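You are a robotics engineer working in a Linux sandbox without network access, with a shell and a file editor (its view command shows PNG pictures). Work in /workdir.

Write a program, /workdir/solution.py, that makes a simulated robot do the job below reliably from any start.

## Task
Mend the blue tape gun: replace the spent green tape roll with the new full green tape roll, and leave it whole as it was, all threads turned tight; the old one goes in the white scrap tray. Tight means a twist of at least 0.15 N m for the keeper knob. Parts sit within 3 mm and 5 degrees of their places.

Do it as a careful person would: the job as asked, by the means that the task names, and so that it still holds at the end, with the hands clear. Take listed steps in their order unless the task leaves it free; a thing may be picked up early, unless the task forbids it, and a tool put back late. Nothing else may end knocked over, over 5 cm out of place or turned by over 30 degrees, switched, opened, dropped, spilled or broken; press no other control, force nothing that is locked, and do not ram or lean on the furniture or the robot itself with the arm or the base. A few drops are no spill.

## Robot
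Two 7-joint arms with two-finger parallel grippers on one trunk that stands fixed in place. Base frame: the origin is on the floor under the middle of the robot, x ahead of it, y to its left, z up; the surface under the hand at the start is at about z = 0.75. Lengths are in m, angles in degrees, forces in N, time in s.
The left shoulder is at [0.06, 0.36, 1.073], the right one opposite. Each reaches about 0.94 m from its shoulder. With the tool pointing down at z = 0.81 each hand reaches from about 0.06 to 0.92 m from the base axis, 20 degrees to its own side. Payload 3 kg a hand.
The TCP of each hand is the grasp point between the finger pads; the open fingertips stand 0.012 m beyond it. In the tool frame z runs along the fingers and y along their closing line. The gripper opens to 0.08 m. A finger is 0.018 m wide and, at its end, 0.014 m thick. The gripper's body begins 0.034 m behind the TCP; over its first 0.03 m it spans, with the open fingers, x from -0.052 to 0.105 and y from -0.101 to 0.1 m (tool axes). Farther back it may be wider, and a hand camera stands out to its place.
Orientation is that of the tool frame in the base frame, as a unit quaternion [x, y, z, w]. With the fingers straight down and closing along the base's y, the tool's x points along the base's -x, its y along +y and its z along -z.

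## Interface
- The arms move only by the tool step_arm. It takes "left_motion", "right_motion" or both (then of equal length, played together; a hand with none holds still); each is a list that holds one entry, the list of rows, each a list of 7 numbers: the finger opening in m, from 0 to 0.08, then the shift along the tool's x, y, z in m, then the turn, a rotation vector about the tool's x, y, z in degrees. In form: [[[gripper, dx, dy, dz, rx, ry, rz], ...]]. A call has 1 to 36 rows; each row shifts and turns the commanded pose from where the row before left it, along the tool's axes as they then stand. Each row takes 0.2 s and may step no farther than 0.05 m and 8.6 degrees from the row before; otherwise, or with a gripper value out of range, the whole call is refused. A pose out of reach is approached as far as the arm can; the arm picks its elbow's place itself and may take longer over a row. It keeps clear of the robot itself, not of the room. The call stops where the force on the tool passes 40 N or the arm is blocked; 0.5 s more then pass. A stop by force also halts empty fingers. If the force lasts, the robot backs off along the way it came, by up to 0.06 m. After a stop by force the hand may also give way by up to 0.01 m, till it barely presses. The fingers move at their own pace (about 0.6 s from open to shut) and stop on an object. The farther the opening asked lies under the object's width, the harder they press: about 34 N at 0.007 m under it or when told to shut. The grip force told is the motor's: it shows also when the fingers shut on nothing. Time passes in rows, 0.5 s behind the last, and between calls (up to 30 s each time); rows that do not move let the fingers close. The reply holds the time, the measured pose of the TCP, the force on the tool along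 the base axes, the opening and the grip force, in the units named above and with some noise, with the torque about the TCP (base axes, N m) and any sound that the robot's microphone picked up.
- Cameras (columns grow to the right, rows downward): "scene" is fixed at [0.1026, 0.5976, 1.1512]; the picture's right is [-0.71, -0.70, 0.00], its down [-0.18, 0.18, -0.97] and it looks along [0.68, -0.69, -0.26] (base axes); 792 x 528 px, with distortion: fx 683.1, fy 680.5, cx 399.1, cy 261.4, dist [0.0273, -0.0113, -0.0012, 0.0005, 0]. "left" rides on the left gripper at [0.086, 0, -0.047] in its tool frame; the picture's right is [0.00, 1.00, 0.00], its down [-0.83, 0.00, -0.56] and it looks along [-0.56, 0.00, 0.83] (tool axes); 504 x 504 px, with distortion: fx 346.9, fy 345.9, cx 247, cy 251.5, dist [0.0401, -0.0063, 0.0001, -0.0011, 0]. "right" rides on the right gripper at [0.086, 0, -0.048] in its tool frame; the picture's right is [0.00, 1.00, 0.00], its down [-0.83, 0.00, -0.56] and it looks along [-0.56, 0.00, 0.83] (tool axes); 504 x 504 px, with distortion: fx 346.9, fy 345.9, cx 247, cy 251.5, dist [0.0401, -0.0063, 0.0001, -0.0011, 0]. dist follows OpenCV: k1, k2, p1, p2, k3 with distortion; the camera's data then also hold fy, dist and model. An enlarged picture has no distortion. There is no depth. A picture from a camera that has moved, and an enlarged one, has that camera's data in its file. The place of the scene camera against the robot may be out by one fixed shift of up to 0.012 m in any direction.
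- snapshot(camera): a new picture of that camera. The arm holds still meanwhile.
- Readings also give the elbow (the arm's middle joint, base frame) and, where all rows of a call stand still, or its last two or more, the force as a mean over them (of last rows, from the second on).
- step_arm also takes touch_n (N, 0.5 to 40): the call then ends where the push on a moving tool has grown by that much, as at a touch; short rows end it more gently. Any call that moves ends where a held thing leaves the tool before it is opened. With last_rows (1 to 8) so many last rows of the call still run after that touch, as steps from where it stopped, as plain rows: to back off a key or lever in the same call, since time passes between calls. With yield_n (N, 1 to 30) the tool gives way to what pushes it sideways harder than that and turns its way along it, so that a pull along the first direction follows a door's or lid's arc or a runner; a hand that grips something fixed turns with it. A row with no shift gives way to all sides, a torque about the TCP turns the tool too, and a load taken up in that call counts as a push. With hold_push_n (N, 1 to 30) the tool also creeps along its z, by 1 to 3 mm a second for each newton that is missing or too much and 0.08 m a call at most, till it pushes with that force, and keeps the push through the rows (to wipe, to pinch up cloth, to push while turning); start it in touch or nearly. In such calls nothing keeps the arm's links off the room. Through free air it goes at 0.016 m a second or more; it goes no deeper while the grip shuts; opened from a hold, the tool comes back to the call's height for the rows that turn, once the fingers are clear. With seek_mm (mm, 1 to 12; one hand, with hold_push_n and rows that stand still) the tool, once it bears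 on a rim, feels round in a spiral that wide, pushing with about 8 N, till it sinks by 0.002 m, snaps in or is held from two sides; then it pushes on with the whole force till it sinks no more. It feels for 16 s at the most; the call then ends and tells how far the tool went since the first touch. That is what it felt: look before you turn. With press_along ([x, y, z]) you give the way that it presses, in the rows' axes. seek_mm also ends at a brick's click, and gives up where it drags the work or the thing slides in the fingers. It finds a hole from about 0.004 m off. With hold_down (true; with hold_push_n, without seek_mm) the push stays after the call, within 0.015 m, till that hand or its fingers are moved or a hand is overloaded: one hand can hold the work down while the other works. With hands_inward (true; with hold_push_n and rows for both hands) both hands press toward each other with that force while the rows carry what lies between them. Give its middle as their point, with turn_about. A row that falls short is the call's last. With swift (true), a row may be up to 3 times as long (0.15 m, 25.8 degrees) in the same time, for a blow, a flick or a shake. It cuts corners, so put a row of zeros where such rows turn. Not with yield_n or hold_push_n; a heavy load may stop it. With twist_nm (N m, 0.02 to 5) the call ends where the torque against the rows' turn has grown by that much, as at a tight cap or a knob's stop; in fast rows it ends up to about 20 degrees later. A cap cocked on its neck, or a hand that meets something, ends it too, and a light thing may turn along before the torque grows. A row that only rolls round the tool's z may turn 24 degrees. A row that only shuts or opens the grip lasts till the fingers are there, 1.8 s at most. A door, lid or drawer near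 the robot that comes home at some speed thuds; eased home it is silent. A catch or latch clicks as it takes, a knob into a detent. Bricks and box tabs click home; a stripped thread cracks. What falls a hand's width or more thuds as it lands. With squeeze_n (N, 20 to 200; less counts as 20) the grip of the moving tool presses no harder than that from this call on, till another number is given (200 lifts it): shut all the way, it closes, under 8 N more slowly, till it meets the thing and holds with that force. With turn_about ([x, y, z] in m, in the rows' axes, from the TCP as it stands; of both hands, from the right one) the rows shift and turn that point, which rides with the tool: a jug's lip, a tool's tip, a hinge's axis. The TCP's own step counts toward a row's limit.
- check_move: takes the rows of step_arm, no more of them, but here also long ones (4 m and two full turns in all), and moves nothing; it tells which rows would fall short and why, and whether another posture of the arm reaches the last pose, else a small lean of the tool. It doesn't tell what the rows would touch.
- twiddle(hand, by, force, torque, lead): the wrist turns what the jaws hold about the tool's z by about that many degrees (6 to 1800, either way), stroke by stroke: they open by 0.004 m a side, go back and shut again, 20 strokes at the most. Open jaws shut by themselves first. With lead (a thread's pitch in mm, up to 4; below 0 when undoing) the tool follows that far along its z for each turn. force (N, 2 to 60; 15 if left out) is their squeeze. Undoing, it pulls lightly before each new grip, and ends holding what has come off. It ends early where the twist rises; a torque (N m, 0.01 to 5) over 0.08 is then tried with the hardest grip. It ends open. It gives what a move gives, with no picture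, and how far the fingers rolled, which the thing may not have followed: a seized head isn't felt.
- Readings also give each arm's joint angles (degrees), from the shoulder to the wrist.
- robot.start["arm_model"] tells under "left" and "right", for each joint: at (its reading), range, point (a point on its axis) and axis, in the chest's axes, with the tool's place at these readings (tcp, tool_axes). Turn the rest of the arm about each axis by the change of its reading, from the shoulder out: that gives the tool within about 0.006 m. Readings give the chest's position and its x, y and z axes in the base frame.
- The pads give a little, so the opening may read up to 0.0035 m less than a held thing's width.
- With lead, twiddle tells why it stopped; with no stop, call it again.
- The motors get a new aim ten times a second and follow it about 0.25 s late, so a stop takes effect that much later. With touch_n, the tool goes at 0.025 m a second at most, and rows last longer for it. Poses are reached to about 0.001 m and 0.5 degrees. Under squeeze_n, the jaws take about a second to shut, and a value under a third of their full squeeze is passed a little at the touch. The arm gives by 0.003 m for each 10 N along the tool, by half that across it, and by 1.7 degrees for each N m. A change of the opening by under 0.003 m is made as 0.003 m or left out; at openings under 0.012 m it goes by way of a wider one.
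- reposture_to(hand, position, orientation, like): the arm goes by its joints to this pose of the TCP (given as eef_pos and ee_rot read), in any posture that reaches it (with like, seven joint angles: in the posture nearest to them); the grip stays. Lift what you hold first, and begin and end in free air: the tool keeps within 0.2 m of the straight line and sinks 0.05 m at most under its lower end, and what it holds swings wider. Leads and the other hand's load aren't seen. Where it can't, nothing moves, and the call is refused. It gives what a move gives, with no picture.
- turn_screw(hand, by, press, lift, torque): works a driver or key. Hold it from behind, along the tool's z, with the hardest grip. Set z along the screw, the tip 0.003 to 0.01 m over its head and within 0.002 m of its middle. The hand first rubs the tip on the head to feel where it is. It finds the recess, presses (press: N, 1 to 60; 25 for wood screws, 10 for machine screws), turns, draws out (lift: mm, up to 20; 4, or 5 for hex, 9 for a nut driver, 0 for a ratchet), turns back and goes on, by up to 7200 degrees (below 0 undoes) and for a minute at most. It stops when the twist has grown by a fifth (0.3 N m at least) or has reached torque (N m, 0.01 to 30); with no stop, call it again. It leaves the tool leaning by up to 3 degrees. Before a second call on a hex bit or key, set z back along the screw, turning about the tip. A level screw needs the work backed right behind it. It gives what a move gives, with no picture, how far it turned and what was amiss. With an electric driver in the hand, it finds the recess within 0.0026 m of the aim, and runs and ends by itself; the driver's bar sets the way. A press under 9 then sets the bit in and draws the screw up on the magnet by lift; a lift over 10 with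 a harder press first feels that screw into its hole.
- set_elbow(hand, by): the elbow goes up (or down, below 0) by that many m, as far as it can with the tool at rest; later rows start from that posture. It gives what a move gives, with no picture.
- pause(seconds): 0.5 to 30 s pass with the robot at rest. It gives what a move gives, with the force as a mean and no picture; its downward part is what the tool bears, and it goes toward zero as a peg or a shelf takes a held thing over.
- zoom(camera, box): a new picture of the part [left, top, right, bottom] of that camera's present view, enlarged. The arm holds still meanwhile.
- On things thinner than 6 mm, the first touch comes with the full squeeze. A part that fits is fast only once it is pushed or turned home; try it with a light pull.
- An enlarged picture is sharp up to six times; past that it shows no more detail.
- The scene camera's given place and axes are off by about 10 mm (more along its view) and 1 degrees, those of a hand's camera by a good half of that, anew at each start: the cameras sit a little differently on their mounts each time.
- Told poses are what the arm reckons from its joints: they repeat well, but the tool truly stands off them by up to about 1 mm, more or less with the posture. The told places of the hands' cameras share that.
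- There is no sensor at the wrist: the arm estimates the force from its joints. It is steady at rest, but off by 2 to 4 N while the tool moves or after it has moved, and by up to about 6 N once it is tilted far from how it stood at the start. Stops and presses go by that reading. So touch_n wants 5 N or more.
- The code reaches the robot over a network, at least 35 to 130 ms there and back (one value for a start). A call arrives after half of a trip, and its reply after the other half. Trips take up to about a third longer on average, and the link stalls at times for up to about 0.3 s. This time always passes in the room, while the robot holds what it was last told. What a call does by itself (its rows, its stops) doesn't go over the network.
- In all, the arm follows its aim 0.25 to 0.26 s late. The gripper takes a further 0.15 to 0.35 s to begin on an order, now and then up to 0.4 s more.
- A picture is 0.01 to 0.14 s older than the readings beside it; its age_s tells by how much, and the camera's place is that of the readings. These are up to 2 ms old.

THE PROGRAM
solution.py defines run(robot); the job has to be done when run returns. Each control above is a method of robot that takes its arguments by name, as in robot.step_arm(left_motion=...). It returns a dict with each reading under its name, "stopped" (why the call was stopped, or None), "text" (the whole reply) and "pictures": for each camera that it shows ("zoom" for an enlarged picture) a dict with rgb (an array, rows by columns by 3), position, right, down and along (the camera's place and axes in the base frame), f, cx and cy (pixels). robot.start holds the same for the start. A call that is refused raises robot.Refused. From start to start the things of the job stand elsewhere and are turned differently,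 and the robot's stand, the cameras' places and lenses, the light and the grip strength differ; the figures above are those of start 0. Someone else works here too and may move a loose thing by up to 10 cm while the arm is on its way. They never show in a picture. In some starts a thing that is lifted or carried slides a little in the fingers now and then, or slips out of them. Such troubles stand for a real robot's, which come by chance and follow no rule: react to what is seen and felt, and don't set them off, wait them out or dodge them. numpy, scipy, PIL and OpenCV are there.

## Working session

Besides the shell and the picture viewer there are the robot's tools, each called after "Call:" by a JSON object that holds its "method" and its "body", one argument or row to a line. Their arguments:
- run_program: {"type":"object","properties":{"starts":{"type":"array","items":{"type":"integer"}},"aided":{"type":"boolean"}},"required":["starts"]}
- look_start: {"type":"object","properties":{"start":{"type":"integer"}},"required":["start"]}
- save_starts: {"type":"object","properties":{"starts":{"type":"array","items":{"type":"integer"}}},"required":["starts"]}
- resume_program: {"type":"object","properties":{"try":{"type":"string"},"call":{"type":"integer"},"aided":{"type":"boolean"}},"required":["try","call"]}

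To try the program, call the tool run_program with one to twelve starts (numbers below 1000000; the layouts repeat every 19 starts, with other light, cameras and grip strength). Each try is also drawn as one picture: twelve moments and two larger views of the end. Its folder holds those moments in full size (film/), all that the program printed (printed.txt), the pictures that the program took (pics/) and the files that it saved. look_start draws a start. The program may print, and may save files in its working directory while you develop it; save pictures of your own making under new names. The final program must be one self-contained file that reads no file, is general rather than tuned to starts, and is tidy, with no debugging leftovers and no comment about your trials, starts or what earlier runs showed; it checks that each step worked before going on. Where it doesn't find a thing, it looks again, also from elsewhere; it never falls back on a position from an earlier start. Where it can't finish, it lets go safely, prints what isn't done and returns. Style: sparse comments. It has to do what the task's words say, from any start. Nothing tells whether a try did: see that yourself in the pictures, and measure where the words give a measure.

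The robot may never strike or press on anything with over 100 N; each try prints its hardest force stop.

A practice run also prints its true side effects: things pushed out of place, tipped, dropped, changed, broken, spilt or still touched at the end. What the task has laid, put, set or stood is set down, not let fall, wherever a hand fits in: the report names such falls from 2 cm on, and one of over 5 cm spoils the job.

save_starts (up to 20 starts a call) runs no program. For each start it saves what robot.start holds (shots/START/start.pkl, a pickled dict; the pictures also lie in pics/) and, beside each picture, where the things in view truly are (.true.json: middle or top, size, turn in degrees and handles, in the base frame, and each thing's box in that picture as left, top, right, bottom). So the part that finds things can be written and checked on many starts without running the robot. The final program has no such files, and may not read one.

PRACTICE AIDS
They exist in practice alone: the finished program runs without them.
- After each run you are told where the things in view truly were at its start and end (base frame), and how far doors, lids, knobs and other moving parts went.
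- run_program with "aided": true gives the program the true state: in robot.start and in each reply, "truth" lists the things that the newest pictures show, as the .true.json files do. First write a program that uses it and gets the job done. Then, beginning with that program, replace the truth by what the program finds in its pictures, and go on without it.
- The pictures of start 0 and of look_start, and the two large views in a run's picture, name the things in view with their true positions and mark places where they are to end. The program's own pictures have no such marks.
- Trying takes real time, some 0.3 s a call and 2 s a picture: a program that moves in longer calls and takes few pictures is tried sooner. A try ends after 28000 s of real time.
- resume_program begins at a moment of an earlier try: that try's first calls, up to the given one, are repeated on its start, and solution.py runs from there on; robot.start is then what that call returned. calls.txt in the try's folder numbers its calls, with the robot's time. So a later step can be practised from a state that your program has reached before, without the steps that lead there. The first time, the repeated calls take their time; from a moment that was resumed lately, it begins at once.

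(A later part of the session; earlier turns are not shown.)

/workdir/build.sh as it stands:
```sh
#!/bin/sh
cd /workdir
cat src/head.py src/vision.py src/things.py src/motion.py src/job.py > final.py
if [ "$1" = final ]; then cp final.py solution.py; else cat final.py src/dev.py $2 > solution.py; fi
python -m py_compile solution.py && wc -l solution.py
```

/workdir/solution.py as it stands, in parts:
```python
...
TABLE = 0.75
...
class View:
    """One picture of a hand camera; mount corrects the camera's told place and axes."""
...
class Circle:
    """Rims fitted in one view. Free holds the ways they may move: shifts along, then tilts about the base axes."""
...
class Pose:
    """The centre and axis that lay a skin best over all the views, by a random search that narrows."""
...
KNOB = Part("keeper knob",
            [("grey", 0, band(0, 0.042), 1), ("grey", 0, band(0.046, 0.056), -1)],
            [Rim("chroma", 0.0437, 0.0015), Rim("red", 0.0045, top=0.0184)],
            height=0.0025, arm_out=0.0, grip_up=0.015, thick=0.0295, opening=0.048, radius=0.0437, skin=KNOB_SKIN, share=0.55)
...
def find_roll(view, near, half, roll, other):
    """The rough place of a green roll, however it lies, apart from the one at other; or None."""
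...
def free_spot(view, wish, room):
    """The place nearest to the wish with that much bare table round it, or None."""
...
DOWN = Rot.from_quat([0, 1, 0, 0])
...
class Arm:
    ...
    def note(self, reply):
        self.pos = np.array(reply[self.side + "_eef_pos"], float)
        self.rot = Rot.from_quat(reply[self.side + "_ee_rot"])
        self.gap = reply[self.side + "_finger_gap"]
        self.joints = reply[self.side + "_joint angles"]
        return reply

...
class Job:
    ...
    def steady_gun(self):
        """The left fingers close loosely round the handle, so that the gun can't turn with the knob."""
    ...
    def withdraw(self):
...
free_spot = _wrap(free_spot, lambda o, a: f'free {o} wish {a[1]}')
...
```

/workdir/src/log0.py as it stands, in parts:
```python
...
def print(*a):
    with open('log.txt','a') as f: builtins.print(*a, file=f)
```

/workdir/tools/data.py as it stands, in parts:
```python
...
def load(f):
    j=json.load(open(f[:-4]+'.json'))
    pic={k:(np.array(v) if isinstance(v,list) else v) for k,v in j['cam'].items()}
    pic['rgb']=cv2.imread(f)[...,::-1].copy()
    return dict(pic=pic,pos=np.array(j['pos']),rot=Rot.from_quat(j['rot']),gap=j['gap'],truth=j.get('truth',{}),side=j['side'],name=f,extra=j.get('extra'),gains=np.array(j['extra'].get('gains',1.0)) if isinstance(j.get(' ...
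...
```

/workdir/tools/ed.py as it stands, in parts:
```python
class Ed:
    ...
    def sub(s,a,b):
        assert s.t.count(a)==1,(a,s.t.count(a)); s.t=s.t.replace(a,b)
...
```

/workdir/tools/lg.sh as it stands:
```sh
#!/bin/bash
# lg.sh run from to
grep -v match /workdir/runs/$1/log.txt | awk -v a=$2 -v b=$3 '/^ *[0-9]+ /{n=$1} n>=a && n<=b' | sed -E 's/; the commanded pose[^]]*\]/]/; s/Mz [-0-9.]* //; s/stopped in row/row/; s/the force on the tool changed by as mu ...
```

```bash
cd /workdir && tools/lg.sh 028_start41 148 240 215
```

```text
148 r step t=398.5 [ 0.4356 -0.1909 0.8856] F [ 0.6 -0.4 -1.4] gap 0.0484 0.0 J-47,-7,74,154,14,29,-72 [pick_knob/pick]
149 r step t=399.2 [ 0.4357 -0.1903 0.8781] F [ 0. -0.1 -0.2] gap 0.0484 0.1 J-51,-4,77,154,8,28,-67 [pick_knob/pick]
150 look right [pick_knob/pick] B[.682 -.084 .792]0@-94 F[.639 -.149 .787]0 K[.438 -.191 .76]0@-141 S[.628 -.355 .778]0 W[.622 -.357 .767]0
 circle chroma [ 0.4368 -0.1921 0.7541] share 0.93 slant 0.0
151 r step t=400.5 [ 0.4364 -0.1918 0.8078] F [ 0.1 -0.3 0.3] gap 0.0484 0.2 J-29,19,45,150,-41,21,-32 [pick_knob/pick]
152 look right [pick_knob/pick] B[.682 -.084 .792]0@-94 F[.639 -.149 .787]0 K[.444 -.181 .761]0@-141 S[.628 -.355 .778]0 W[.622 -.357 .767]0
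 circle chroma [ 0.4401 -0.1872 0.7534] share 0.99 slant 0.0
153 r step t=401.5 [ 0.4396 -0.1863 0.8076] F [ 0.7 -0.7 0.2] gap 0.0484 0.0 J-28,20,45,150,-41,21,-31 [pick_knob/pick]
154 look right [pick_knob/pick] B[.682 -.084 .792]0@-94 F[.639 -.149 .787]0 K[.494 -.109 .76]0@-136 S[.628 -.355 .778]0 W[.622 -.357 .767]0
155 r step t=403.5 [ 0.4403 -0.1875 0.8781] F [ 0.1 0.5 -0.3] gap 0.0484 0.0 J-54,-1,78,153,2,27,-63 [pick_knob/pick]
156 look right [pick_knob/pick] B[.682 -.084 .792]0@-94 F[.639 -.149 .787]0 K[.494 -.109 .76]0@-136 S[.628 -.355 .778]0 W[.622 -.357 .767]0
 circle chroma [ 0.4933 -0.1094 0.7527] share 0.90 slant 0.0
157 r step t=404.6 [ 0.44 -0.1873 0.8864] F [ 0.8 -0.7 -0.7] gap 0.0484 0.1 J-52,-7,79,153,14,30,-71 [pick_knob/pick]
158 r step t=406.5 [ 0.4934 -0.1098 0.8859] F [-0.9 -0.4 -1. ] gap 0.0484 0.1 J-88,-21,120,136,30,38,-77 [pick_knob/pick]
159 r step t=408.0 [ 0.4933 -0.1087 0.878 ] F [ 0.3 -0.2 0.2] gap 0.0484 0.0 J-89,-22,121,136,32,37,-78 [pick_knob/pick]
160 look right [pick_knob/pick] B[.682 -.084 .792]0@-94 F[.639 -.149 .787]0 K[.494 -.109 .76]0@-136 S[.628 -.355 .778]0 W[.622 -.357 .767]0
 circle chroma [ 0.4934 -0.1105 0.7542] share 0.93 slant 0.0
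161 r step t=409.2 [ 0.4931 -0.1099 0.8083] F [ 0.2 -0.9 2.2] gap 0.0484 0.1 J-99,-32,134,134,45,32,-87 [pick_knob/pick]
162 look right [pick_knob/pick] B[.682 -.084 .792]0@-94 F[.639 -.149 .787]0 K[.494 -.109 .76]0@-136 S[.628 -.355 .778]0 W[.622 -.357 .767]0
 circle chroma [ 0.4936 -0.1103 0.7539] share 1.00 slant 0.0
163 r step t=410.1 [ 0.4929 -0.1099 0.8085] F [ 0.2 -0.8 2. ] gap 0.0484 0.0 J-99,-32,134,134,45,32,-87 [pick_knob/pick]
164 r step t=412.2 [ 0.4931 -0.1098 0.7681] F [-0.2 -0.6 1.9] gap 0.0484 0.2 J-104,-37,140,131,52,29,-92 {'touch_n': 6} [pick_knob/pick]
165 r step t=413.8 [ 0.4931 -0.11 0.768 ] F [-0.2 -0.5 1.8] gap 0.0285 31.6 J-104,-37,140,131,52,29,-92 [pick_knob/pick]
166 r step t=416.1 [ 0.4932 -0.1104 0.8855] F [ 1.3 -0.2 -2.4] gap 0.0285 31.7 J-87,-21,119,136,31,38,-77 [pick_knob/pick]
167 r step t=417.9 [ 0.5366 -0.1617 0.8854] F [-0.5 0.9 0. ] gap 0.0285 32.2 J-97,-24,121,132,33,40,-86 [set_on_stud/carry]
168 look right [set_on_stud/sits_square] B[.682 -.084 .792]0@-94 F[.639 -.149 .787]0 K[.537 -.161 .872]0@-139 S[.628 -.355 .778]0 W[.622 -.357 .767]0
 circle chroma [ 0.5398 -0.1662 0.8717] share 0.26 slant 0.6
 circle chroma [ 0.5373 -0.1626 0.8711] share 0.30 slant 8.0
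 circle chroma [ 0.5367 -0.1657 0.8717] share 0.23 slant 0.9
 sits_square False [ 0.0008 -0.0008 0.0143]
169 r step t=420.1 [ 0.4357 -0.1893 0.8856] F [ 1.1 -0.2 -0.2] gap 0.0285 32.1 J-52,-10,80,153,19,30,-75 [put_aside/carry]
170 r step t=422.0 [ 0.4358 -0.1895 0.7975] F [-0.1 0.1 0.7] gap 0.0285 32.1 J-104,-22,137,150,46,20,-94 [put_aside/set_down]
171 r step t=423.9 [ 0.4349 -0.1895 0.7741] F [-0.1 -1.2 1.3] gap 0.0285 31.7 J-108,-26,143,148,53,19,-100 {'touch_n': 5} ["row 5 (right hand): touch] [put_aside/set_down]
172 r step t=424.8 [ 0.4348 -0.1895 0.7741] F [ 0.2 -1.4 0.3] gap 0.0285 32.2 J-108,-26,143,148,53,19,-100 {'touch_n': 8} ["row 2 (right hand): touch] [put_aside/set_down]
173 r step t=425.8 [ 0.4347 -0.1895 0.7741] F [ 0.5 -1.8 0.4] gap 0.0285 31.2 J-108,-26,143,148,53,19,-100 {'touch_n': 8} ["row 2 (right hand): touch] [put_aside/set_down]
174 r step t=427.6 [ 0.4348 -0.1896 0.7741] F [ 0.5 -1.7 0.6] gap 0.0452 0.2 J-108,-26,143,148,54,19,-100 [put_aside/set_down/let_go]
175 r step t=429.4 [ 0.4353 -0.1893 0.8846] F [-0.4 -0.8 0.2] gap 0.0452 0.1 J-49,-7,76,154,15,29,-72 [put_aside/set_down/let_go]
176 r step t=431.6 [ 0.6386 -0.1492 0.8831] F [-1.9 0.5 0.2] gap 0.0484 0.1 J-23,36,46,111,-34,48,-44 [sight/sight_hub]
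177 r step t=432.4 [ 0.6395 -0.1491 0.8743] F [-1. -0.4 0.4] gap 0.0484 0.2 J-22,37,45,111,-35,47,-44 [sight/sight_hub]
178 look right [sight/sight_hub] B[.682 -.084 .792]0@-94 F[.639 -.149 .787]0 K[.435 -.189 .76]0@-139 S[.628 -.355 .778]0 W[.622 -.357 .767]0
 circle greener [ 0.6386 -0.1493 0.8119] share 0.97 slant 0.0
179 r step t=433.3 [ 0.6393 -0.1489 0.8842] F [-0.8 0.1 -0.5] gap 0.0484 0.0 J-23,36,46,111,-34,48,-44 [pick_knob/pick]
180 r step t=435.5 [ 0.4368 -0.1906 0.8843] F [ 0.6 -1.4 -0.3] gap 0.0484 0.0 J-52,-8,79,153,17,30,-74 [pick_knob/pick]
181 r step t=436.2 [ 0.4364 -0.19 0.8777] F [ 0.3 -1.6 0.7] gap 0.0484 0.0 J-58,-6,85,154,12,28,-71 [pick_knob/pick]
182 look right [pick_knob/pick] B[.682 -.084 .792]0@-94 F[.639 -.149 .787]0 K[.435 -.189 .76]0@-139 S[.628 -.355 .778]0 W[.622 -.357 .767]0
 circle chroma [ 0.4349 -0.1901 0.7543] share 0.92 slant 0.0
183 r step t=437.7 [ 0.4358 -0.1896 0.807 ] F [ 0.5 -0.8 -0.1] gap 0.0484 0.1 J-97,-21,131,150,46,23,-95 [pick_knob/pick]
184 look right [pick_knob/pick] B[.682 -.084 .792]0@-94 F[.639 -.149 .787]0 K[.435 -.189 .76]0@-139 S[.628 -.355 .778]0 W[.622 -.357 .767]0
 circle chroma [ 0.435 -0.1893 0.7536] share 1.00 slant 0.0
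185 r step t=438.7 [ 0.4357 -0.1896 0.807 ] F [ 0. -0.5 -0.4] gap 0.0484 0.0 J-97,-21,131,150,46,23,-95 [pick_knob/pick]
186 r step t=440.8 [ 0.4353 -0.1887 0.7667] F [0.3 0.5 0.8] gap 0.0484 0.0 J-106,-28,142,146,59,20,-104 {'touch_n': 6} [pick_knob/pick]
187 r step t=442.4 [ 0.4353 -0.1887 0.7666] F [0.3 0.6 0.8] gap 0.0285 32.1 J-106,-28,142,146,59,20,-104 [pick_knob/pick]
188 r step t=444.7 [ 0.4356 -0.1888 0.8848] F [-0.2 1. -0.5] gap 0.0281 31.4 J-53,-10,81,153,20,30,-76 [pick_knob/pick]
189 r step t=446.7 [ 0.5388 -0.1618 0.8838] F [-0.7 -1.3 -0.6] gap 0.0281 31.8 J-99,-24,122,132,33,39,-86 [set_on_stud/carry]
190 look right [set_on_stud/sits_square] B[.682 -.084 .792]0@-94 F[.639 -.149 .787]0 K[.539 -.162 .863]0@-139 S[.628 -.355 .778]0 W[.622 -.357 .767]0
 circle chroma [ 0.5391 -0.1696 0.8741] share 0.37 slant 7.2
 circle chroma [ 0.5391 -0.169 0.8745] share 0.36 slant 10.5
 circle chroma [ 0.5386 -0.1524 0.8652] share 0.25 slant 5.8
 sits_square False [ 0.0077 -0.0009 0.0097]
191 r step t=448.9 [ 0.4374 -0.1831 0.8847] F [0.9 0.5 0.1] gap 0.0281 31.9 J-53,-7,80,153,15,29,-71 [put_aside/carry]
192 r step t=450.8 [ 0.4372 -0.1821 0.7915] F [-0.2 0.1 -1. ] gap 0.0281 32.0 J-24,23,40,148,-46,20,-28 [put_aside/set_down]
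193 r step t=452.2 [ 0.4372 -0.1821 0.7808] F [-0.1 -0.7 1.4] gap 0.0281 31.8 J-21,24,37,148,-49,19,-25 {'touch_n': 5} ["row 3 (right hand): touch] [put_aside/set_down]
194 r step t=453.1 [ 0.4372 -0.1821 0.7808] F [-1. -0.4 0.5] gap 0.0281 31.7 J-21,24,37,148,-49,19,-25 {'touch_n': 8} ["row 2 (right hand): touch] [put_aside/set_down]
195 r step t=454.1 [ 0.4371 -0.1822 0.7807] F [-0.4 -0.4 0.2] gap 0.0281 32.2 J-21,24,37,148,-49,19,-25 {'touch_n': 8} ["row 2 (right hand): touch] [put_aside/set_down]
196 r step t=456.4 [ 0.4377 -0.1824 0.8851] F [-0.7 -1.1 -1. ] gap 0.0281 32.0 J-49,-6,76,153,12,29,-69 [put_aside/set_down]
197 r step t=457.5 [ 0.3774 -0.1826 0.8855] F [ 0.2 -1.2 0.1] gap 0.0281 32.4 J-28,-18,64,161,32,32,-79 [put_aside/carry]
198 r step t=459.6 [ 0.3765 -0.1831 0.7924] F [-0.4 -0.1 0.2] gap 0.0281 31.5 J-100,-16,140,158,47,14,-90 [put_aside/set_down]
199 r step t=461.0 [ 0.3772 -0.1836 0.7812] F [-0.5 -1.1 0.6] gap 0.0281 31.7 J-104,-19,145,156,52,13,-95 {'touch_n': 5} ["row 3 (right hand): touch] [put_aside/set_down]
200 r step t=461.9 [ 0.3771 -0.1837 0.7812] F [-0.2 -0.9 -0.1] gap 0.0281 32.1 J-103,-19,145,156,52,13,-95 {'touch_n': 8} ["row 1 (right hand): touch] [put_aside/set_down]
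201 r step t=462.9 [ 0.3771 -0.1837 0.7812] F [ 0.2 -0.7 0.4] gap 0.0281 32.4 J-103,-19,145,156,53,13,-95 {'touch_n': 8} ["row 1 (right hand): touch] [put_aside/set_down]
202 r step t=464.1 [ 0.3769 -0.1832 0.8215] F [ 0.7 0.3 -0.4] gap 0.0 24.9 J-85,-10,121,161,29,16,-77 ['row 4 (right hand): the held thing left the tool] [put_aside/set_down]
203 r step t=465.6 [ 0.3768 -0.1832 0.8214] F [ 0.6 0.4 -0.4] gap 0.0452 0.1 J-85,-10,122,161,29,16,-78 [put_aside/carry/still_holds/let_go]
204 r step t=467.1 [ 0.3766 -0.1839 0.8854] F [0. 0. 0.3] gap 0.0452 0.0 J-94,19,116,161,-34,32,-33 [put_aside/carry/still_holds/let_go]
205 r step t=468.3 [ 0.3773 -0.1911 0.8776] F [ 0.2 0.5 -0.4] gap 0.0484 0.1 J-93,17,114,162,-34,30,-34 [pick_knob/pick]
206 look right [pick_knob/pick] B[.682 -.084 .792]0@-94 F[.639 -.149 .787]0 K[.377 -.183 .76]0@-139 S[.628 -.355 .778]0 W[.622 -.357 .767]0
 circle chroma [ 0.377 -0.1842 0.7546] share 0.93 slant 0.0
207 r step t=470.0 [ 0.3774 -0.1846 0.8073] F [-0.4 -0.7 0.2] gap 0.0484 0.0 J-96,-12,134,160,38,14,-84 [pick_knob/pick]
208 look right [pick_knob/pick] B[.682 -.084 .792]0@-94 F[.639 -.149 .787]0 K[.377 -.183 .76]0@-139 S[.628 -.355 .778]0 W[.622 -.357 .767]0
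 circle chroma [ 0.3771 -0.1841 0.7543] share 1.00 slant 0.0
209 r step t=471.0 [ 0.3773 -0.1844 0.8076] F [-0.5 -0.6 0.2] gap 0.0484 0.1 J-96,-12,134,160,37,14,-84 [pick_knob/pick]
210 r step t=473.1 [ 0.3768 -0.1839 0.7671] F [-0.1 -1.7 1. ] gap 0.0484 0.2 J-105,-22,148,154,62,13,-102 {'touch_n': 6} [pick_knob/pick]
211 r step t=474.7 [ 0.3767 -0.1839 0.767 ] F [-0.2 -1.5 0.9] gap 0.0285 31.8 J-106,-22,148,154,62,13,-102 [pick_knob/pick]
212 r step t=477.3 [ 0.3761 -0.184 0.885 ] F [-0.3 -0.8 -0.5] gap 0.0285 32.5 J-30,-20,67,161,36,32,-82 [pick_knob/pick]
213 r step t=478.4 [ 0.4369 -0.1914 0.8849] F [ 0.7 -0.4 -0.1] gap 0.0285 32.1 J-52,-9,80,154,19,29,-75 [put_aside/carry]
214 r step t=480.3 [ 0.4372 -0.1908 0.7964] F [ 0.7 -1.5 1.8] gap 0.0285 32.2 J-104,-22,137,149,47,20,-96 [put_aside/set_down]
215 r step t=482.2 [ 0.4357 -0.1907 0.7711] F [ 0.5 -0.1 0.4] gap 0.0285 32.3 J-109,-26,144,147,55,18,-102 {'touch_n': 5} ["row 5 (right hand): touch] [put_aside/set_down]
216 r step t=483.2 [ 0.4371 -0.1906 0.7709] F [-0.1 0. -0.1] gap 0.0285 31.5 J-109,-26,144,147,55,19,-102 {'touch_n': 8} ["row 2 (right hand): touch] [put_aside/set_down]
217 r step t=484.7 [ 0.4372 -0.1906 0.7708] F [ 0.1 -0.1 0.1] gap 0.0456 0.0 J-109,-26,144,147,55,19,-102 [put_aside/set_down/let_go]
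218 r step t=486.6 [ 0.437 -0.1903 0.8848] F [-0.2 -0.4 -0.6] gap 0.0456 0.1 J-50,-7,76,154,15,29,-72 [put_aside/set_down/let_go]
219 r step t=488.9 [ 0.6379 -0.149 0.8848] F [-1.2 -0.5 -0.5] gap 0.0488 0.1 J-23,35,46,111,-34,48,-44 [sight/sight_hub]
220 r step t=489.6 [ 0.6385 -0.1489 0.8751] F [-1.1 -0.7 -0.2] gap 0.0488 0.0 J-22,36,45,111,-35,47,-44 [sight/sight_hub]
221 look right [sight/sight_hub] B[.682 -.084 .792]0@-94 F[.639 -.149 .787]0 K[.437 -.19 .76]0@-139 S[.628 -.355 .778]0 W[.622 -.357 .767]0
 circle greener [ 0.6385 -0.1492 0.8119] share 0.96 slant 0.0
222 r step t=490.6 [ 0.6382 -0.1491 0.885 ] F [-0.1 -1. -1.7] gap 0.0488 0.0 J-23,35,46,111,-34,48,-44 [pick_knob/pick]
223 r step t=492.8 [ 0.4374 -0.1904 0.8847] F [ 1.2 -1.9 0.1] gap 0.0488 0.0 J-50,-8,77,153,16,29,-73 [pick_knob/pick]
224 r step t=493.5 [ 0.4364 -0.1907 0.8774] F [ 0.1 -1. 0.4] gap 0.0488 0.2 J-55,-4,81,154,9,27,-68 [pick_knob/pick]
225 look right [pick_knob/pick] B[.682 -.084 .792]0@-94 F[.639 -.149 .787]0 K[.437 -.19 .76]0@-139 S[.628 -.355 .778]0 W[.622 -.357 .767]0
 circle chroma [ 0.4371 -0.1913 0.7539] share 0.93 slant 0.0
226 r step t=494.8 [ 0.4364 -0.1907 0.8078] F [ 0.4 -0.5 0.9] gap 0.0488 0.0 J-26,18,43,151,-38,20,-34 [pick_knob/pick]
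227 look right [pick_knob/pick] B[.682 -.084 .792]0@-94 F[.639 -.149 .787]0 K[.437 -.19 .76]0@-139 S[.628 -.355 .778]0 W[.622 -.357 .767]0
 circle chroma [ 0.4367 -0.1907 0.7527] share 0.99 slant 0.0
228 r step t=495.7 [ 0.4363 -0.1907 0.8077] F [ 0.4 -0.9 0.6] gap 0.0488 0.1 J-26,18,43,151,-38,20,-34 [pick_knob/pick]
229 r step t=497.9 [ 0.4359 -0.1904 0.767 ] F [ 0.6 0.7 -0.6] gap 0.0488 0.1 J-17,25,31,148,-50,16,-25 {'touch_n': 6} [pick_knob/pick]
230 r step t=499.4 [ 0.4359 -0.1907 0.7668] F [ 0.9 0.5 -0.7] gap 0.0285 31.4 J-16,25,31,148,-51,16,-25 [pick_knob/pick]
231 r step t=501.9 [ 0.436 -0.1905 0.8846] F [ 0.1 -0.2 -0.9] gap 0.0285 31.9 J-46,-6,72,154,12,29,-71 [pick_knob/pick]
232 r step t=503.8 [ 0.5369 -0.1617 0.8844] F [-0.9 -0.3 1.4] gap 0.0285 32.0 J-34,22,55,133,-29,38,-43 [set_on_stud/carry]
233 look right [set_on_stud/sits_square] B[.682 -.084 .792]0@-94 F[.639 -.149 .787]0 K[.538 -.161 .878]0@-139 S[.628 -.355 .778]0 W[.622 -.357 .767]0
 circle chroma [ 0.537 -0.1616 0.8711] share 0.72 slant 1.0
 circle chroma [ 0.5372 -0.16 0.8718] share 0.49 slant 7.2
 circle chroma [ 0.5369 -0.1616 0.8711] share 0.72 slant 1.0
 sits_square True [-0.0001 -0.0001 0.0133]
234 r step t=506.1 [ 0.6379 -0.1488 0.8841] F [-1.5 0.6 -1.1] gap 0.0285 31.5 J-24,36,47,111,-35,48,-44 [set_on_stud/carry]
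235 r step t=507.0 [ 0.638 -0.1489 0.8508] F [-0.3 -0.5 -0.5] gap 0.0285 31.7 J-21,39,44,111,-38,46,-42 [set_on_stud]
236 r step t=508.6 [ 0.6384 -0.1493 0.8356] F [-0.4 -0.6 -0.1] gap 0.0285 32.2 J-20,41,42,110,-39,44,-42 {'touch_n': 6} ["row 3 (right hand): touch] [set_on_stud]
237 r twid t=572.2 [ 0.6364 -0.15 0.8326] F [ 0.4 -0.8 0.7] gap 0.0449 0.0 J34,32,-15,113,13,37,116 {'by': 1800, 'force': 20, 'lead': 1.25, 'torque': 0.27} ['fingers rolled: 1090.0', 'strokes: 7'] [tighten]
238 r step t=577.9 [ 0.6385 -0.1491 0.8759] F [ 0.9 -0.3 -0.5] gap 0.0476 0.1 J5,27,16,113,-12,41,-58 [tighten/grip_knob/sight/sight_hub]
239 look right [tighten/grip_knob/sight/sight_hub] B[.68 -.087 .792]0@-95 F[.637 -.15 .787]0 K[.637 -.15 .826]0@-151 S[.628 -.355 .778]0 W[.622 -.357 .767]0
 circle chroma [ 0.6358 -0.1515 0.8185] share 0.92 slant 0.0
240 r step t=579.0 [ 0.6359 -0.1521 0.8597] F [ 0.1 -0.6 0.1] gap 0.0476 0.2 J5,29,16,114,-12,39,-58 [tighten/grip_knob]
```

```bash
cd /workdir && tools/lg.sh 016_start43 146 164 330; ls runs/016_start43 | head -20; grep -n "^ *155" runs/016_start43/calls.txt | cut -c1-400
```

```text
146 r step t=397.6 [ 0.6126 -0.0317 0.8857] F [-0.7 -1.1 0.3] gap 0.0288 23.9 [set_on_stud/carry]
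147 r step t=398.6 [ 0.6126 -0.0317 0.8536] F [-0.5 0.4 -0.9] gap 0.0288 23.5 [set_on_stud]
148 r step t=400.1 [ 0.6129 -0.0308 0.8412] F [ 0.4 -0.2 -0.2] gap 0.0288 24.2 {'touch_n': 6} ["row 3 (right hand): touch] [set_on_stud]
149 r step t=417.3 [ 0.6157 -0.037 0.8362] F [3.9 4.7 7.8] gap 0.0288 24.4 {'hold_push_n': 8, 'seek_mm': 5} ['the right tool went since the first touch: [0.0028, -0.0058, -0.0048]'] [set_on_stud]
150 r twid t=476.7 [ 0.6166 -0.0381 0.834 ] F [-0.5 -0.9 0.7] gap 0.0667 0.1 {'by': 1800, 'force': 20, 'lead': 1.25, 'torque': 0.27} ['fingers rolled: 900.0', 'strokes: 6'] [tighten]
151 r step t=482.3 [ 0.6123 -0.0328 0.8758] F [ 0.1 -0.7 -0.8] gap 0.0478 0.1 [tighten/grip_knob/sight/sight_hub]
152 look right [tighten/grip_knob/sight/sight_hub] B[.652 .03 .792]0@-88 F[.617 -.038 .787]0 K[.616 -.038 .826]0@46 S[.538 -.25 .778]0 W[.529 -.249 .767]0
 circle chroma [ 0.6149 -0.0371 0.8184] share 0.90 slant 0.0
153 r step t=483.4 [ 0.6145 -0.0379 0.8594] F [-0.8 0.1 0.3] gap 0.0478 0.0 [tighten/grip_knob]
154 r step t=485.0 [ 0.6142 -0.0385 0.8345] F [-0.7 -0.3 1.9] gap 0.0478 0.0 {'touch_n': 6} [tighten/grip_knob]
155 r twid t=520.4 [ 0.6156 -0.0355 0.832 ] F [ 0.6 -0.5 0.8] gap 0.0446 0.2 {'by': 1000, 'force': 20, 'lead': 1.25, 'torque': 0.27} ['stops so far: 1, the hardest at 40 N', 'stopped: the force on the tool passed its limit at 40 N (the readings are from after the stop)] [tighten]
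156 r step t=521.7 [ 0.6147 -0.0376 0.8755] F [-0.1 -0.4 -0.1] gap 0.0478 0.0 ['stops so far: 1, the hardest at 40 N'] [tighten/grip_knob/sight/sight_hub]
157 look right [tighten/grip_knob/sight/sight_hub] B[.657 .034 .792]0@-87 F[.624 -.035 .787]0 K[.622 -.035 .824]0@-136 S[.538 -.25 .778]0 W[.529 -.249 .767]0
 circle chroma [ 0.6216 -0.0342 0.8169] share 0.90 slant 0.0
158 r step t=522.7 [ 0.6212 -0.0352 0.8748] F [-1.1 -1. -0.4] gap 0.0478 0.0 ['stops so far: 1, the hardest at 40 N'] [tighten/grip_knob/sight/sight_hub]
159 look right [tighten/grip_knob/sight/sight_hub] B[.657 .034 .792]0@-87 F[.624 -.035 .787]0 K[.622 -.035 .824]0@-136 S[.538 -.25 .778]0 W[.529 -.249 .767]0
 circle chroma [ 0.6214 -0.0343 0.817 ] share 0.93 slant 0.0
160 r step t=523.7 [ 0.6213 -0.0346 0.8571] F [-1.3 0.7 1.6] gap 0.0478 0.1 ['stops so far: 1, the hardest at 40 N'] [tighten/grip_knob]
161 r step t=525.3 [ 0.6212 -0.0349 0.8319] F [ 0.6 -0.3 0.5] gap 0.0478 0.1 {'touch_n': 6} ['stops so far: 1, the hardest at 40 N'] [tighten/grip_knob]
162 r twid t=565.7 [ 0.6213 -0.0362 0.8296] F [ 1.2 -0.5 -0.5] gap 0.0446 0.2 {'by': 570, 'force': 20, 'lead': 1.25, 'torque': 0.27} ['stops so far: 1, the hardest at 40 N', 'fingers rolled: 570.0', 'strokes: 5'] [tighten]
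163 r step t=567.7 [ 0.6203 -0.0338 0.8755] F [ 0.4 0. -0.7] gap 0.0478 0.1 ['stops so far: 1, the hardest at 40 N'] [tighten/grip_knob/sight/sight_hub]
164 look right [tighten/grip_knob/sight/sight_hub] B[.656 .033 .792]0@-87 F[.623 -.036 .787]0 K[.622 -.036 .823]0@15 S[.538 -.25 .778]0 W[.529 -.249 .767]0
 circle chroma [ 0.6209 -0.0353 0.8149] share 0.94 slant 0.0
calls.txt
d003_right.json
d003_right.png
d005_right.json
d005_right.png
d007_right.json
d007_right.png
d009_right.json
d009_right.png
d012_right.json
d012_right.png
d014_right.json
d014_right.png
d016_right.json
d016_right.png
d018_right.json
d018_right.png
d020_right.json
d020_right.png
d022_right.json
155:155 520.4 s twiddle
```

```bash
cd /workdir && for r in runs/028_start* runs/016_start*; do echo == $r; grep -E " twid " $r/log.txt | sed -E 's/ +/ /g; s/; the commanded pose[^]]*\]/]/' | cut -c1-260; done
```

```text
== runs/028_start19
 34 r twid t=122.0 [ 0.7015 -0.0776 0.832 ] F [ 0.6 -1.7 -0.4] Mz -0.03 gap 0.0456 0.1 J-11,55,44,88,-44,56,-192 {'by': -1800, 'force': 20, 'lead': -1.25} ['fingers rolled: -870.0', 'strokes: 6'] [remove_knob/unscrew]
 39 r twid t=195.8 [ 0.6991 -0.0802 0.8374] F [-0.6 -1.4 -0.4] Mz 0.14 gap 0.0456 0.1 J-10,52,42,90,-41,54,-194 {'by': -1800, 'force': 20, 'lead': -1.25} ['fingers rolled: -870.0', 'strokes: 6'] [remove_knob/unscrew]
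 44 r twid t=239.5 [ 0.6968 -0.0818 0.8417] F [-0.6 -1.5 -2.1] Mz 0.02 gap 0.0296 18.7 J-10,52,42,90,-40,54,-194 {'by': -1800, 'force': 20, 'lead': -1.25} ['fingers rolled: -510.0', 'strokes: 4', 'stopped: it has come off its thread and is still held'] [remove
169 r twid t=506.5 [ 0.6936 -0.0841 0.8334] F [ 0. -1. 0.7] Mz 0.03 gap 0.0456 0.0 J36,43,-15,92,13,47,110 {'by': 1800, 'force': 20, 'lead': 1.25, 'torque': 0.27} ['fingers rolled: 1080.0', 'strokes: 7'] [refit_knob/tighten]
174 r twid t=569.0 [ 0.6923 -0.0853 0.8307] F [ 0.5 -0.8 -0.5] Mz 0.05 gap 0.0456 0.0 J34,43,-13,93,12,45,95 {'by': 885, 'force': 20, 'lead': 1.25, 'torque': 0.27} ['fingers rolled: 885.0', 'strokes: 6'] [refit_knob/tighten]
== runs/028_start20
 34 r twid t=122.6 [ 0.7615 -0.1506 0.833 ] F [ 0.9 -0.8 -0.8] Mz -0.28 gap 0.0455 0.0 J-12,58,40,78,-39,57,-190 {'by': -1800, 'force': 20, 'lead': -1.25} ['fingers rolled: -850.0', 'strokes: 6'] [remove_knob/unscrew]
 39 r twid t=197.4 [ 0.7594 -0.1512 0.8356] F [ 1.2 -1. -0.7] Mz -0.13 gap 0.045 0.1 J-10,56,37,79,-37,57,-191 {'by': -1800, 'force': 20, 'lead': -1.25} ['fingers rolled: -850.0', 'strokes: 6'] [remove_knob/unscrew]
 44 r twid t=242.5 [ 0.7587 -0.1518 0.8405] F [ 0.5 -1.4 -3.7] Mz -0.13 gap 0.029 20.3 J-10,55,37,79,-36,57,-192 {'by': -1800, 'force': 20, 'lead': -1.25} ['fingers rolled: -490.0', 'strokes: 4', 'stopped: it has come off its thread and is still held'] [remove
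169 r twid t=514.6 [ 0.7579 -0.1529 0.8325] F [ 1.1 -0.2 -0.7] Mz -0.18 gap 0.0447 0.0 J28,50,-15,81,15,51,103 {'by': 1800, 'force': 20, 'lead': 1.25, 'torque': 0.27} ['fingers rolled: 1090.0', 'strokes: 7'] [refit_knob/tighten]
174 r twid t=589.1 [ 0.7542 -0.1542 0.8317] F [ 0.6 -1.5 -0.8] Mz -0.13 gap 0.0452 0.2 J9,49,10,82,-10,51,-26 {'by': 948, 'force': 20, 'lead': 1.25, 'torque': 0.27} ['fingers rolled: 948.0', 'strokes: 7'] [refit_knob/tighten]
== runs/028_start28
 34 r twid t=119.3 [ 0.7575 -0.1823 0.8324] F [ 1.1 -1.1 -1. ] Mz 0.14 gap 0.0454 0.0 J-17,56,41,82,-41,56,-192 {'by': -1800, 'force': 20, 'lead': -1.25} ['fingers rolled: -860.0', 'strokes: 6'] [remove_knob/unscrew]
 39 r twid t=193.6 [ 0.757 -0.1825 0.836 ] F [ 0.4 -1.3 0.2] Mz 0.04 gap 0.0447 0.0 J-15,55,38,83,-37,56,-194 {'by': -1800, 'force': 20, 'lead': -1.25} ['fingers rolled: -860.0', 'strokes: 6'] [remove_knob/unscrew]
 44 r twid t=238.6 [ 0.7561 -0.184 0.8431] F [ 0. 0.4 -0.7] Mz -0.03 gap 0.0294 17.9 J-14,54,38,83,-37,56,-194 {'by': -1800, 'force': 20, 'lead': -1.25} ['fingers rolled: -500.0', 'strokes: 4', 'stopped: it has come off its thread and is still held'] [remove_k
163 r twid t=494.5 [ 0.7544 -0.1848 0.8336] F [ 0.9 -0.8 -0.7] Mz -0.03 gap 0.0451 0.1 J27,47,-16,85,17,49,109 {'by': 1800, 'force': 20, 'lead': 1.25, 'torque': 0.27} ['fingers rolled: 1090.0', 'strokes: 7'] [refit_knob/tighten]
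168 r twid t=569.2 [ 0.7535 -0.1869 0.8293] F [ 0.6 -0.8 -0.8] Mz 0.11 gap 0.0454 0.0 J8,47,8,85,-8,49,-17 {'by': 950, 'force': 20, 'lead': 1.25, 'torque': 0.27} ['fingers rolled: 950.0', 'strokes: 7'] [refit_knob/tighten]
== runs/028_start41
 34 r twid t=116.0 [ 0.6452 -0.1475 0.8361] F [ 0. 0.6 -0.1] Mz -0.11 gap 0.0452 0.0 J-28,48,52,108,-50,50,-198 {'by': -1800, 'force': 20, 'lead': -1.25} ['fingers rolled: -880.0', 'strokes: 6'] [remove_knob/unscrew]
 39 r twid t=190.1 [ 0.6433 -0.1493 0.8378] F [-0.1 1.2 -0.6] Mz -0.21 gap 0.0452 0.1 J-24,43,47,109,-43,46,-192 {'by': -1800, 'force': 20, 'lead': -1.25} ['fingers rolled: -870.0', 'strokes: 6'] [remove_knob/unscrew]
 44 r twid t=234.2 [ 0.6414 -0.1512 0.8436] F [-0.5 0.9 -1.3] Mz -0.24 gap 0.0289 18.4 J-24,42,47,110,-42,47,-193 {'by': -1800, 'force': 20, 'lead': -1.25} ['fingers rolled: -510.0', 'strokes: 4', 'stopped: it has come off its thread and is still held'] [remov
237 r twid t=572.2 [ 0.6364 -0.15 0.8326] F [ 0.4 -0.8 0.7] Mz -0.12 gap 0.0449 0.0 J34,32,-15,113,13,37,116 {'by': 1800, 'force': 20, 'lead': 1.25, 'torque': 0.27} ['fingers rolled: 1090.0', 'strokes: 7'] [refit_knob/tighten]
242 r twid t=646.4 [ 0.6345 -0.1541 0.832 ] F [-0.2 -0.2 -0.6] Mz -0.18 gap 0.0452 0.0 J23,31,-3,113,2,36,43 {'by': 1009, 'force': 20, 'lead': 1.25, 'torque': 0.27} ['fingers rolled: 1009.0', 'strokes: 7'] [refit_knob/tighten]
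== runs/028_start47
 34 r twid t=116.9 [ 0.7576 -0.1834 0.8324] F [-1.3 -0.3 0.5] Mz 0.02 gap 0.0454 0.1 J-17,57,42,82,-41,57,-193 {'by': -1800, 'force': 20, 'lead': -1.25} ['fingers rolled: -860.0', 'strokes: 6'] [remove_knob/unscrew]
 39 r twid t=190.5 [ 0.7558 -0.1828 0.8365] F [-0.2 0.8 1.6] Mz 0.04 gap 0.0447 0.1 J-15,54,38,83,-38,55,-193 {'by': -1800, 'force': 20, 'lead': -1.25} ['fingers rolled: -860.0', 'strokes: 6'] [remove_knob/unscrew]
 44 r twid t=235.4 [ 0.7535 -0.1835 0.8413] F [-1.6 2.1 1.1] Mz 0.01 gap 0.0295 19.5 J-15,53,38,84,-37,56,-194 {'by': -1800, 'force': 20, 'lead': -1.25} ['fingers rolled: -500.0', 'strokes: 4', 'stopped: it has come off its thread and is still held'] [remove_k
163 r twid t=505.2 [ 0.7567 -0.1889 0.8337] F [-0.2 0.4 1.8] Mz -0.06 gap 0.0451 0.1 J28,48,-17,84,17,50,110 {'by': 1800, 'force': 20, 'lead': 1.25, 'torque': 0.27} ['fingers rolled: 1090.0', 'strokes: 7'] [refit_knob/tighten]
170 r twid t=580.7 [ 0.7525 -0.1888 0.8293] F [0.2 1.3 1.1] Mz -0.03 gap 0.0454 0.0 J16,47,-3,85,3,49,36 {'by': 1008, 'force': 20, 'lead': 1.25, 'torque': 0.27} ['fingers rolled: 1008.0', 'strokes: 7'] [refit_knob/tighten]
== runs/028_start49
 34 r twid t=116.5 [ 0.7077 -0.1635 0.8355] F [ 1. -0.3 1.1] Mz 0.11 gap 0.0455 0.1 J-22,52,47,95,-46,53,-199 {'by': -1800, 'force': 20, 'lead': -1.25} ['fingers rolled: -870.0', 'strokes: 6'] [remove_knob/unscrew]
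 39 r twid t=190.5 [ 0.7073 -0.1638 0.837 ] F [-0.2 0.2 1.3] Mz -0.04 gap 0.0455 0.1 J-18,49,42,96,-40,51,-192 {'by': -1800, 'force': 20, 'lead': -1.25} ['fingers rolled: -860.0', 'strokes: 6'] [remove_knob/unscrew]
 44 r twid t=234.1 [ 0.7083 -0.1647 0.8426] F [-0.7 -0.8 -0.2] Mz 0.01 gap 0.0288 17.8 J-18,49,42,95,-39,52,-192 {'by': -1800, 'force': 20, 'lead': -1.25} ['fingers rolled: -500.0', 'strokes: 4', 'stopped: it has come off its thread and is still held'] [remove
162 r twid t=482.9 [ 0.7047 -0.1665 0.8317] F [1.2 0.1 0.2] Mz 0.03 gap 0.0447 0.0 J30,41,-15,98,14,44,108 {'by': 1800, 'force': 20, 'lead': 1.25, 'torque': 0.27} ['fingers rolled: 1090.0', 'strokes: 7'] [refit_knob/tighten]
167 r twid t=546.0 [ 0.7036 -0.1668 0.8292] F [ 0.9 -1.4 0.3] Mz -0.04 gap 0.0454 0.1 J23,40,-7,98,8,43,63 {'by': 862, 'force': 20, 'lead': 1.25, 'torque': 0.27} ['fingers rolled: 862.0', 'strokes: 6'] [refit_knob/tighten]
== runs/016_start41
 34 r twid t=114.8 [ 0.6437 -0.1487 0.8338] F [ 0.2 0.2 -0.3] Mz -0.09 gap 0.0456 0.0 {'by': -1800, 'force': 20, 'lead': -1.25} ['fingers rolled: -880.0', 'strokes: 6'] [remove_knob/unscrew]
 39 r twid t=189.3 [ 0.6408 -0.15 0.8374] F [-0.2 -0.8 0.2] Mz -0.2 gap 0.0452 0.0 {'by': -1800, 'force': 20, 'lead': -1.25} ['fingers rolled: -870.0', 'strokes: 6'] [remove_knob/unscrew]
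 44 r twid t=233.8 [ 0.6393 -0.1511 0.8437] F [-0.7 0.2 -0.8] Mz -0.25 gap 0.0293 18.2 {'by': -1800, 'force': 20, 'lead': -1.25} ['fingers rolled: -510.0', 'strokes: 4', 'stopped: it has come off its thread and is still held'] [remove_knob/unscrew]
== runs/016_start42
 34 r twid t=118.1 [ 0.6616 -0.0169 0.8346] F [ 0.5 -1.6 -0.7] Mz -0.04 gap 0.0455 0.1 {'by': -1800, 'force': 20, 'lead': -1.25} ['fingers rolled: -880.0', 'strokes: 6'] [remove_knob/unscrew]
 39 r twid t=195.1 [ 0.6593 -0.0185 0.8355] F [ 1.2 -1.5 -0.6] Mz -0.2 gap 0.0451 0.0 {'by': -1800, 'force': 20, 'lead': -1.25} ['fingers rolled: -870.0', 'strokes: 6'] [remove_knob/unscrew]
 44 r twid t=240.6 [ 0.6562 -0.0184 0.8431] F [ 0.5 -1.5 -2.2] Mz -0.18 gap 0.029 16.3 {'by': -1800, 'force': 20, 'lead': -1.25} ['fingers rolled: -510.0', 'strokes: 4', 'stopped: it has come off its thread and is still held'] [remove_knob/unscrew]
155 r twid t=470.8 [ 0.6501 -0.019 0.8329] F [ 1.2 -1.4 -1.2] Mz -0.19 gap 0.0448 0.1 {'by': 1800, 'force': 20, 'lead': 1.25, 'torque': 0.27} ['fingers rolled: 1080.0', 'strokes: 7'] [refit_knob/tighten]
160 r twid t=533.6 [ 0.6487 -0.0198 0.8298] F [ 1. -3. -1.7] Mz -0.04 gap 0.0448 0.0 {'by': 839, 'force': 20, 'lead': 1.25, 'torque': 0.27} ['fingers rolled: 839.0', 'strokes: 6'] [refit_knob/tighten]
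== runs/016_start43
 34 r twid t=117.5 [ 0.6148 -0.0319 0.837 ] F [-0.6 0.5 0.3] Mz -0.14 gap 0.0454 0.0 {'by': -1800, 'force': 20, 'lead': -1.25} ['fingers rolled: -880.0', 'strokes: 6'] [remove_knob/unscrew]
 39 r twid t=191.9 [ 0.6147 -0.0325 0.837 ] F [-1.3 -1.6 -0.2] Mz -0.12 gap 0.0451 0.0 {'by': -1800, 'force': 20, 'lead': -1.25} ['fingers rolled: -880.0', 'strokes: 6'] [remove_knob/unscrew]
 44 r twid t=236.4 [ 0.6129 -0.0333 0.8419] F [ 0.3 -1.7 -1.4] Mz -0.17 gap 0.0288 19.1 {'by': -1800, 'force': 20, 'lead': -1.25} ['fingers rolled: -520.0', 'strokes: 4', 'stopped: it has come off its thread and is still held'] [remove_knob/unscrew]
150 r twid t=476.7 [ 0.6166 -0.0381 0.834 ] F [-0.5 -0.9 0.7] Mz -0.09 gap 0.0667 0.1 {'by': 1800, 'force': 20, 'lead': 1.25, 'torque': 0.27} ['fingers rolled: 900.0', 'strokes: 6'] [refit_knob/tighten]
155 r twid t=520.4 [ 0.6156 -0.0355 0.832 ] F [ 0.6 -0.5 0.8] Mz -0.09 gap 0.0446 0.2 {'by': 1000, 'force': 20, 'lead': 1.25, 'torque': 0.27} ['stops so far: 1, the hardest at 40 N', 'stopped: the force on the tool passed its limit at 40 N (the readings are fr
162 r twid t=565.7 [ 0.6213 -0.0362 0.8296] F [ 1.2 -0.5 -0.5] Mz -0.2 gap 0.0446 0.2 {'by': 570, 'force': 20, 'lead': 1.25, 'torque': 0.27} ['stops so far: 1, the hardest at 40 N', 'fingers rolled: 570.0', 'strokes: 5'] [refit_knob/tighten]
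== runs/016_start45
 34 r twid t=115.2 [ 0.6171 -0.2009 0.8361] F [-1. 0.9 0.7] Mz 0.11 gap 0.0453 0.1 {'by': -1800, 'force': 20, 'lead': -1.25} ['fingers rolled: -870.0', 'strokes: 6'] [remove_knob/unscrew]
 39 r twid t=187.1 [ 0.6145 -0.2021 0.8369] F [-0.3 0.6 0.2] Mz -0.14 gap 0.0454 0.0 {'by': -1800, 'force': 20, 'lead': -1.25} ['fingers rolled: -870.0', 'strokes: 6'] [remove_knob/unscrew]
 44 r twid t=231.9 [ 0.6133 -0.2039 0.8435] F [-1.5 0.4 -0.7] Mz -0.08 gap 0.0294 22.2 {'by': -1800, 'force': 20, 'lead': -1.25} ['fingers rolled: -510.0', 'strokes: 4', 'stopped: it has come off its thread and is still held'] [remove_knob/unscrew]
149 r twid t=461.4 [ 0.609 -0.2033 0.8307] F [0.7 1.6 1.3] Mz 0.06 gap 0.0454 0.0 {'by': 1800, 'force': 20, 'lead': 1.25, 'torque': 0.27} ['fingers rolled: 1080.0', 'strokes: 7'] [refit_knob/tighten]
154 r twid t=532.0 [ 0.6082 -0.2059 0.8296] F [-2. -1.3 1.7] Mz 0.02 gap 0.0454 0.0 {'by': 927, 'force': 20, 'lead': 1.25, 'torque': 0.27} ['fingers rolled: 927.0', 'strokes: 7'] [refit_knob/tighten]
== runs/016_start46
 36 r twid t=117.2 [ 0.6672 -0.1111 0.8348] F [-0.5 -1.2 0.2] Mz 0.08 gap 0.0454 0.0 {'by': -1800, 'force': 20, 'lead': -1.25} ['fingers rolled: -870.0', 'strokes: 6'] [remove_knob/unscrew]
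 41 r twid t=192.0 [ 0.6648 -0.1145 0.8365] F [-1.4 -1.6 0. ] Mz 0.02 gap 0.0454 0.1 {'by': -1800, 'force': 20, 'lead': -1.25} ['fingers rolled: -870.0', 'strokes: 6'] [remove_knob/unscrew]
 46 r twid t=236.3 [ 0.6628 -0.1146 0.8423] F [ 0.2 -2.1 -1.2] Mz -0.04 gap 0.0294 19.7 {'by': -1800, 'force': 20, 'lead': -1.25} ['fingers rolled: -510.0', 'strokes: 4', 'stopped: it has come off its thread and is still held'] [remove_knob/unscrew]
173 r twid t=487.6 [ 0.6587 -0.1135 0.8333] F [-0.1 -1.4 -1.5] Mz 0.03 gap 0.0454 0.1 {'by': 1800, 'force': 20, 'lead': 1.25, 'torque': 0.27} ['fingers rolled: 1080.0', 'strokes: 7'] [refit_knob/tighten]
178 r twid t=560.9 [ 0.6565 -0.1151 0.8314] F [-0.1 -1.8 -0.2] Mz 0.01 gap 0.0454 0.0 {'by': 991, 'force': 20, 'lead': 1.25, 'torque': 0.27} ['fingers rolled: 991.0', 'strokes: 7'] [refit_knob/tighten]
== runs/016_start48
 34 r twid t=115.7 [ 0.6678 -0.1137 0.8341] F [ 2.4 1.9 -2.5] Mz 0.03 gap 0.0455 0.1 {'by': -1800, 'force': 20, 'lead': -1.25} ['fingers rolled: -870.0', 'strokes: 6'] [remove_knob/unscrew]
 39 r twid t=189.5 [ 0.6664 -0.1166 0.836 ] F [ 1.5 1.3 -2.9] Mz 0.09 gap 0.0455 0.1 {'by': -1800, 'force': 20, 'lead': -1.25} ['fingers rolled: -870.0', 'strokes: 6'] [remove_knob/unscrew]
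 44 r twid t=233.0 [ 0.6663 -0.116 0.8441] F [ 1. 0.3 -3.7] Mz 0.21 gap 0.0296 16.1 {'by': -1800, 'force': 20, 'lead': -1.25} ['fingers rolled: -510.0', 'strokes: 4', 'stopped: it has come off its thread and is still held'] [remove_knob/unscrew]
230 r twid t=567.4 [ 0.6615 -0.1197 0.8323] F [-0.8 0.5 -1.1] Mz -0.04 gap 0.0455 0.0 {'by': 1800, 'force': 20, 'lead': 1.25, 'torque': 0.27} ['fingers rolled: 1090.0', 'strokes: 7'] [refit_knob/tighten]
235 r twid t=640.2 [ 0.6605 -0.1207 0.8314] F [ 0.9 0.5 -3. ] Mz 0.2 gap 0.0448 0.1 {'by': 934, 'force': 20, 'lead': 1.25, 'torque': 0.27} ['fingers rolled: 934.0', 'strokes: 7'] [refit_knob/tighten]
```

```bash
cd /workdir && cat tools/ed.py && python - <<'E'
import sys; sys.path.insert(0,'tools')
from ed import Ed
with Ed('job') as e:
    e.sub("""        if not standing - 0.009 < arm.pos[2] < standing + 0.018:
""","""        if not standing - 0.009 < arm.pos[2] < max(standing, floor + arm.load.height + arm.load.grip_up) + 0.018:
""")
    e.sub("""        arm = self.right
        for _ in range(5):
            self.steady_gun()""","""        arm = self.right
        for _ in range(8):
            self.steady_gun()""")
    e.sub("""    job.withdraw()
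""","""    finally:
        job.withdraw()
""")
with Ed('motion') as e:
    e.sub("""        self.note(self.robot.reposture_to(hand=self.side, position=place.tolist(), orientation=DOWN.as_quat().tolist(),
                                          like=[0, -10, 0, 135, 0, 60, 0]))
""","""        try:
            self.note(self.robot.reposture_to(hand=self.side, position=place.tolist(),
                                              orientation=DOWN.as_quat().tolist(), like=EASY_POSTURE))
        except self.robot.Refused:
            return False
""")
    e.sub("""CLEAR_Z = TABLE + 0.135         # from here up a hand and its load pass over everything
""","""CLEAR_Z = TABLE + 0.135         # from here up a hand and its load pass over everything
EASY_POSTURE = [0, -10, 0, 135, 0, 60, 0]
""")
E
./build.sh final; awk 'length>120{print FILENAME": "FNR": "length}' solution.py; python - <<'E'
import numpy as np, importlib.util, pickle
import solution as s
st=pickle.load(open('shots/0/start.pkl','rb'))
v=s.View(st['pictures']['right'],np.zeros(6))
c=s.Circle(v,s.KNOB.rims,np.array([3,3,0.75]))
print(c.share,c.centre)
print(s.Pose([v],s.KNOB.skin,np.array([3,3.])).share)
print(s.find_roll(v,np.array([3,3.]),0.16,s.FULL,np.array([0,0.])))
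print(s.free_spot(v,np.array([3,3.]),0.08))
E
```

```text
class Ed:
    def __init__(s, f): s.f='/workdir/src/'+f+'.py'; s.t=open(s.f).read()
    def __enter__(s): return s
    def __exit__(s, e, *a):
        if e is None: open(s.f,'w').write(s.t)
    def sub(s,a,b):
        assert s.t.count(a)==1,(a,s.t.count(a)); s.t=s.t.replace(a,b)
    def between(s,a,b,new):
        i=s.t.index(a); j=s.t.index(b,i); s.t=s.t[:i]+new+s.t[j:]
1144 solution.py
solution.py: 254: 122
solution.py: 261: 126
solution.py: 352: 127
solution.py: 357: 126
solution.py: 361: 123
solution.py: 416: 126
solution.py: 632: 124
0.0 [3.   3.   0.75]
0.0
None
None
```

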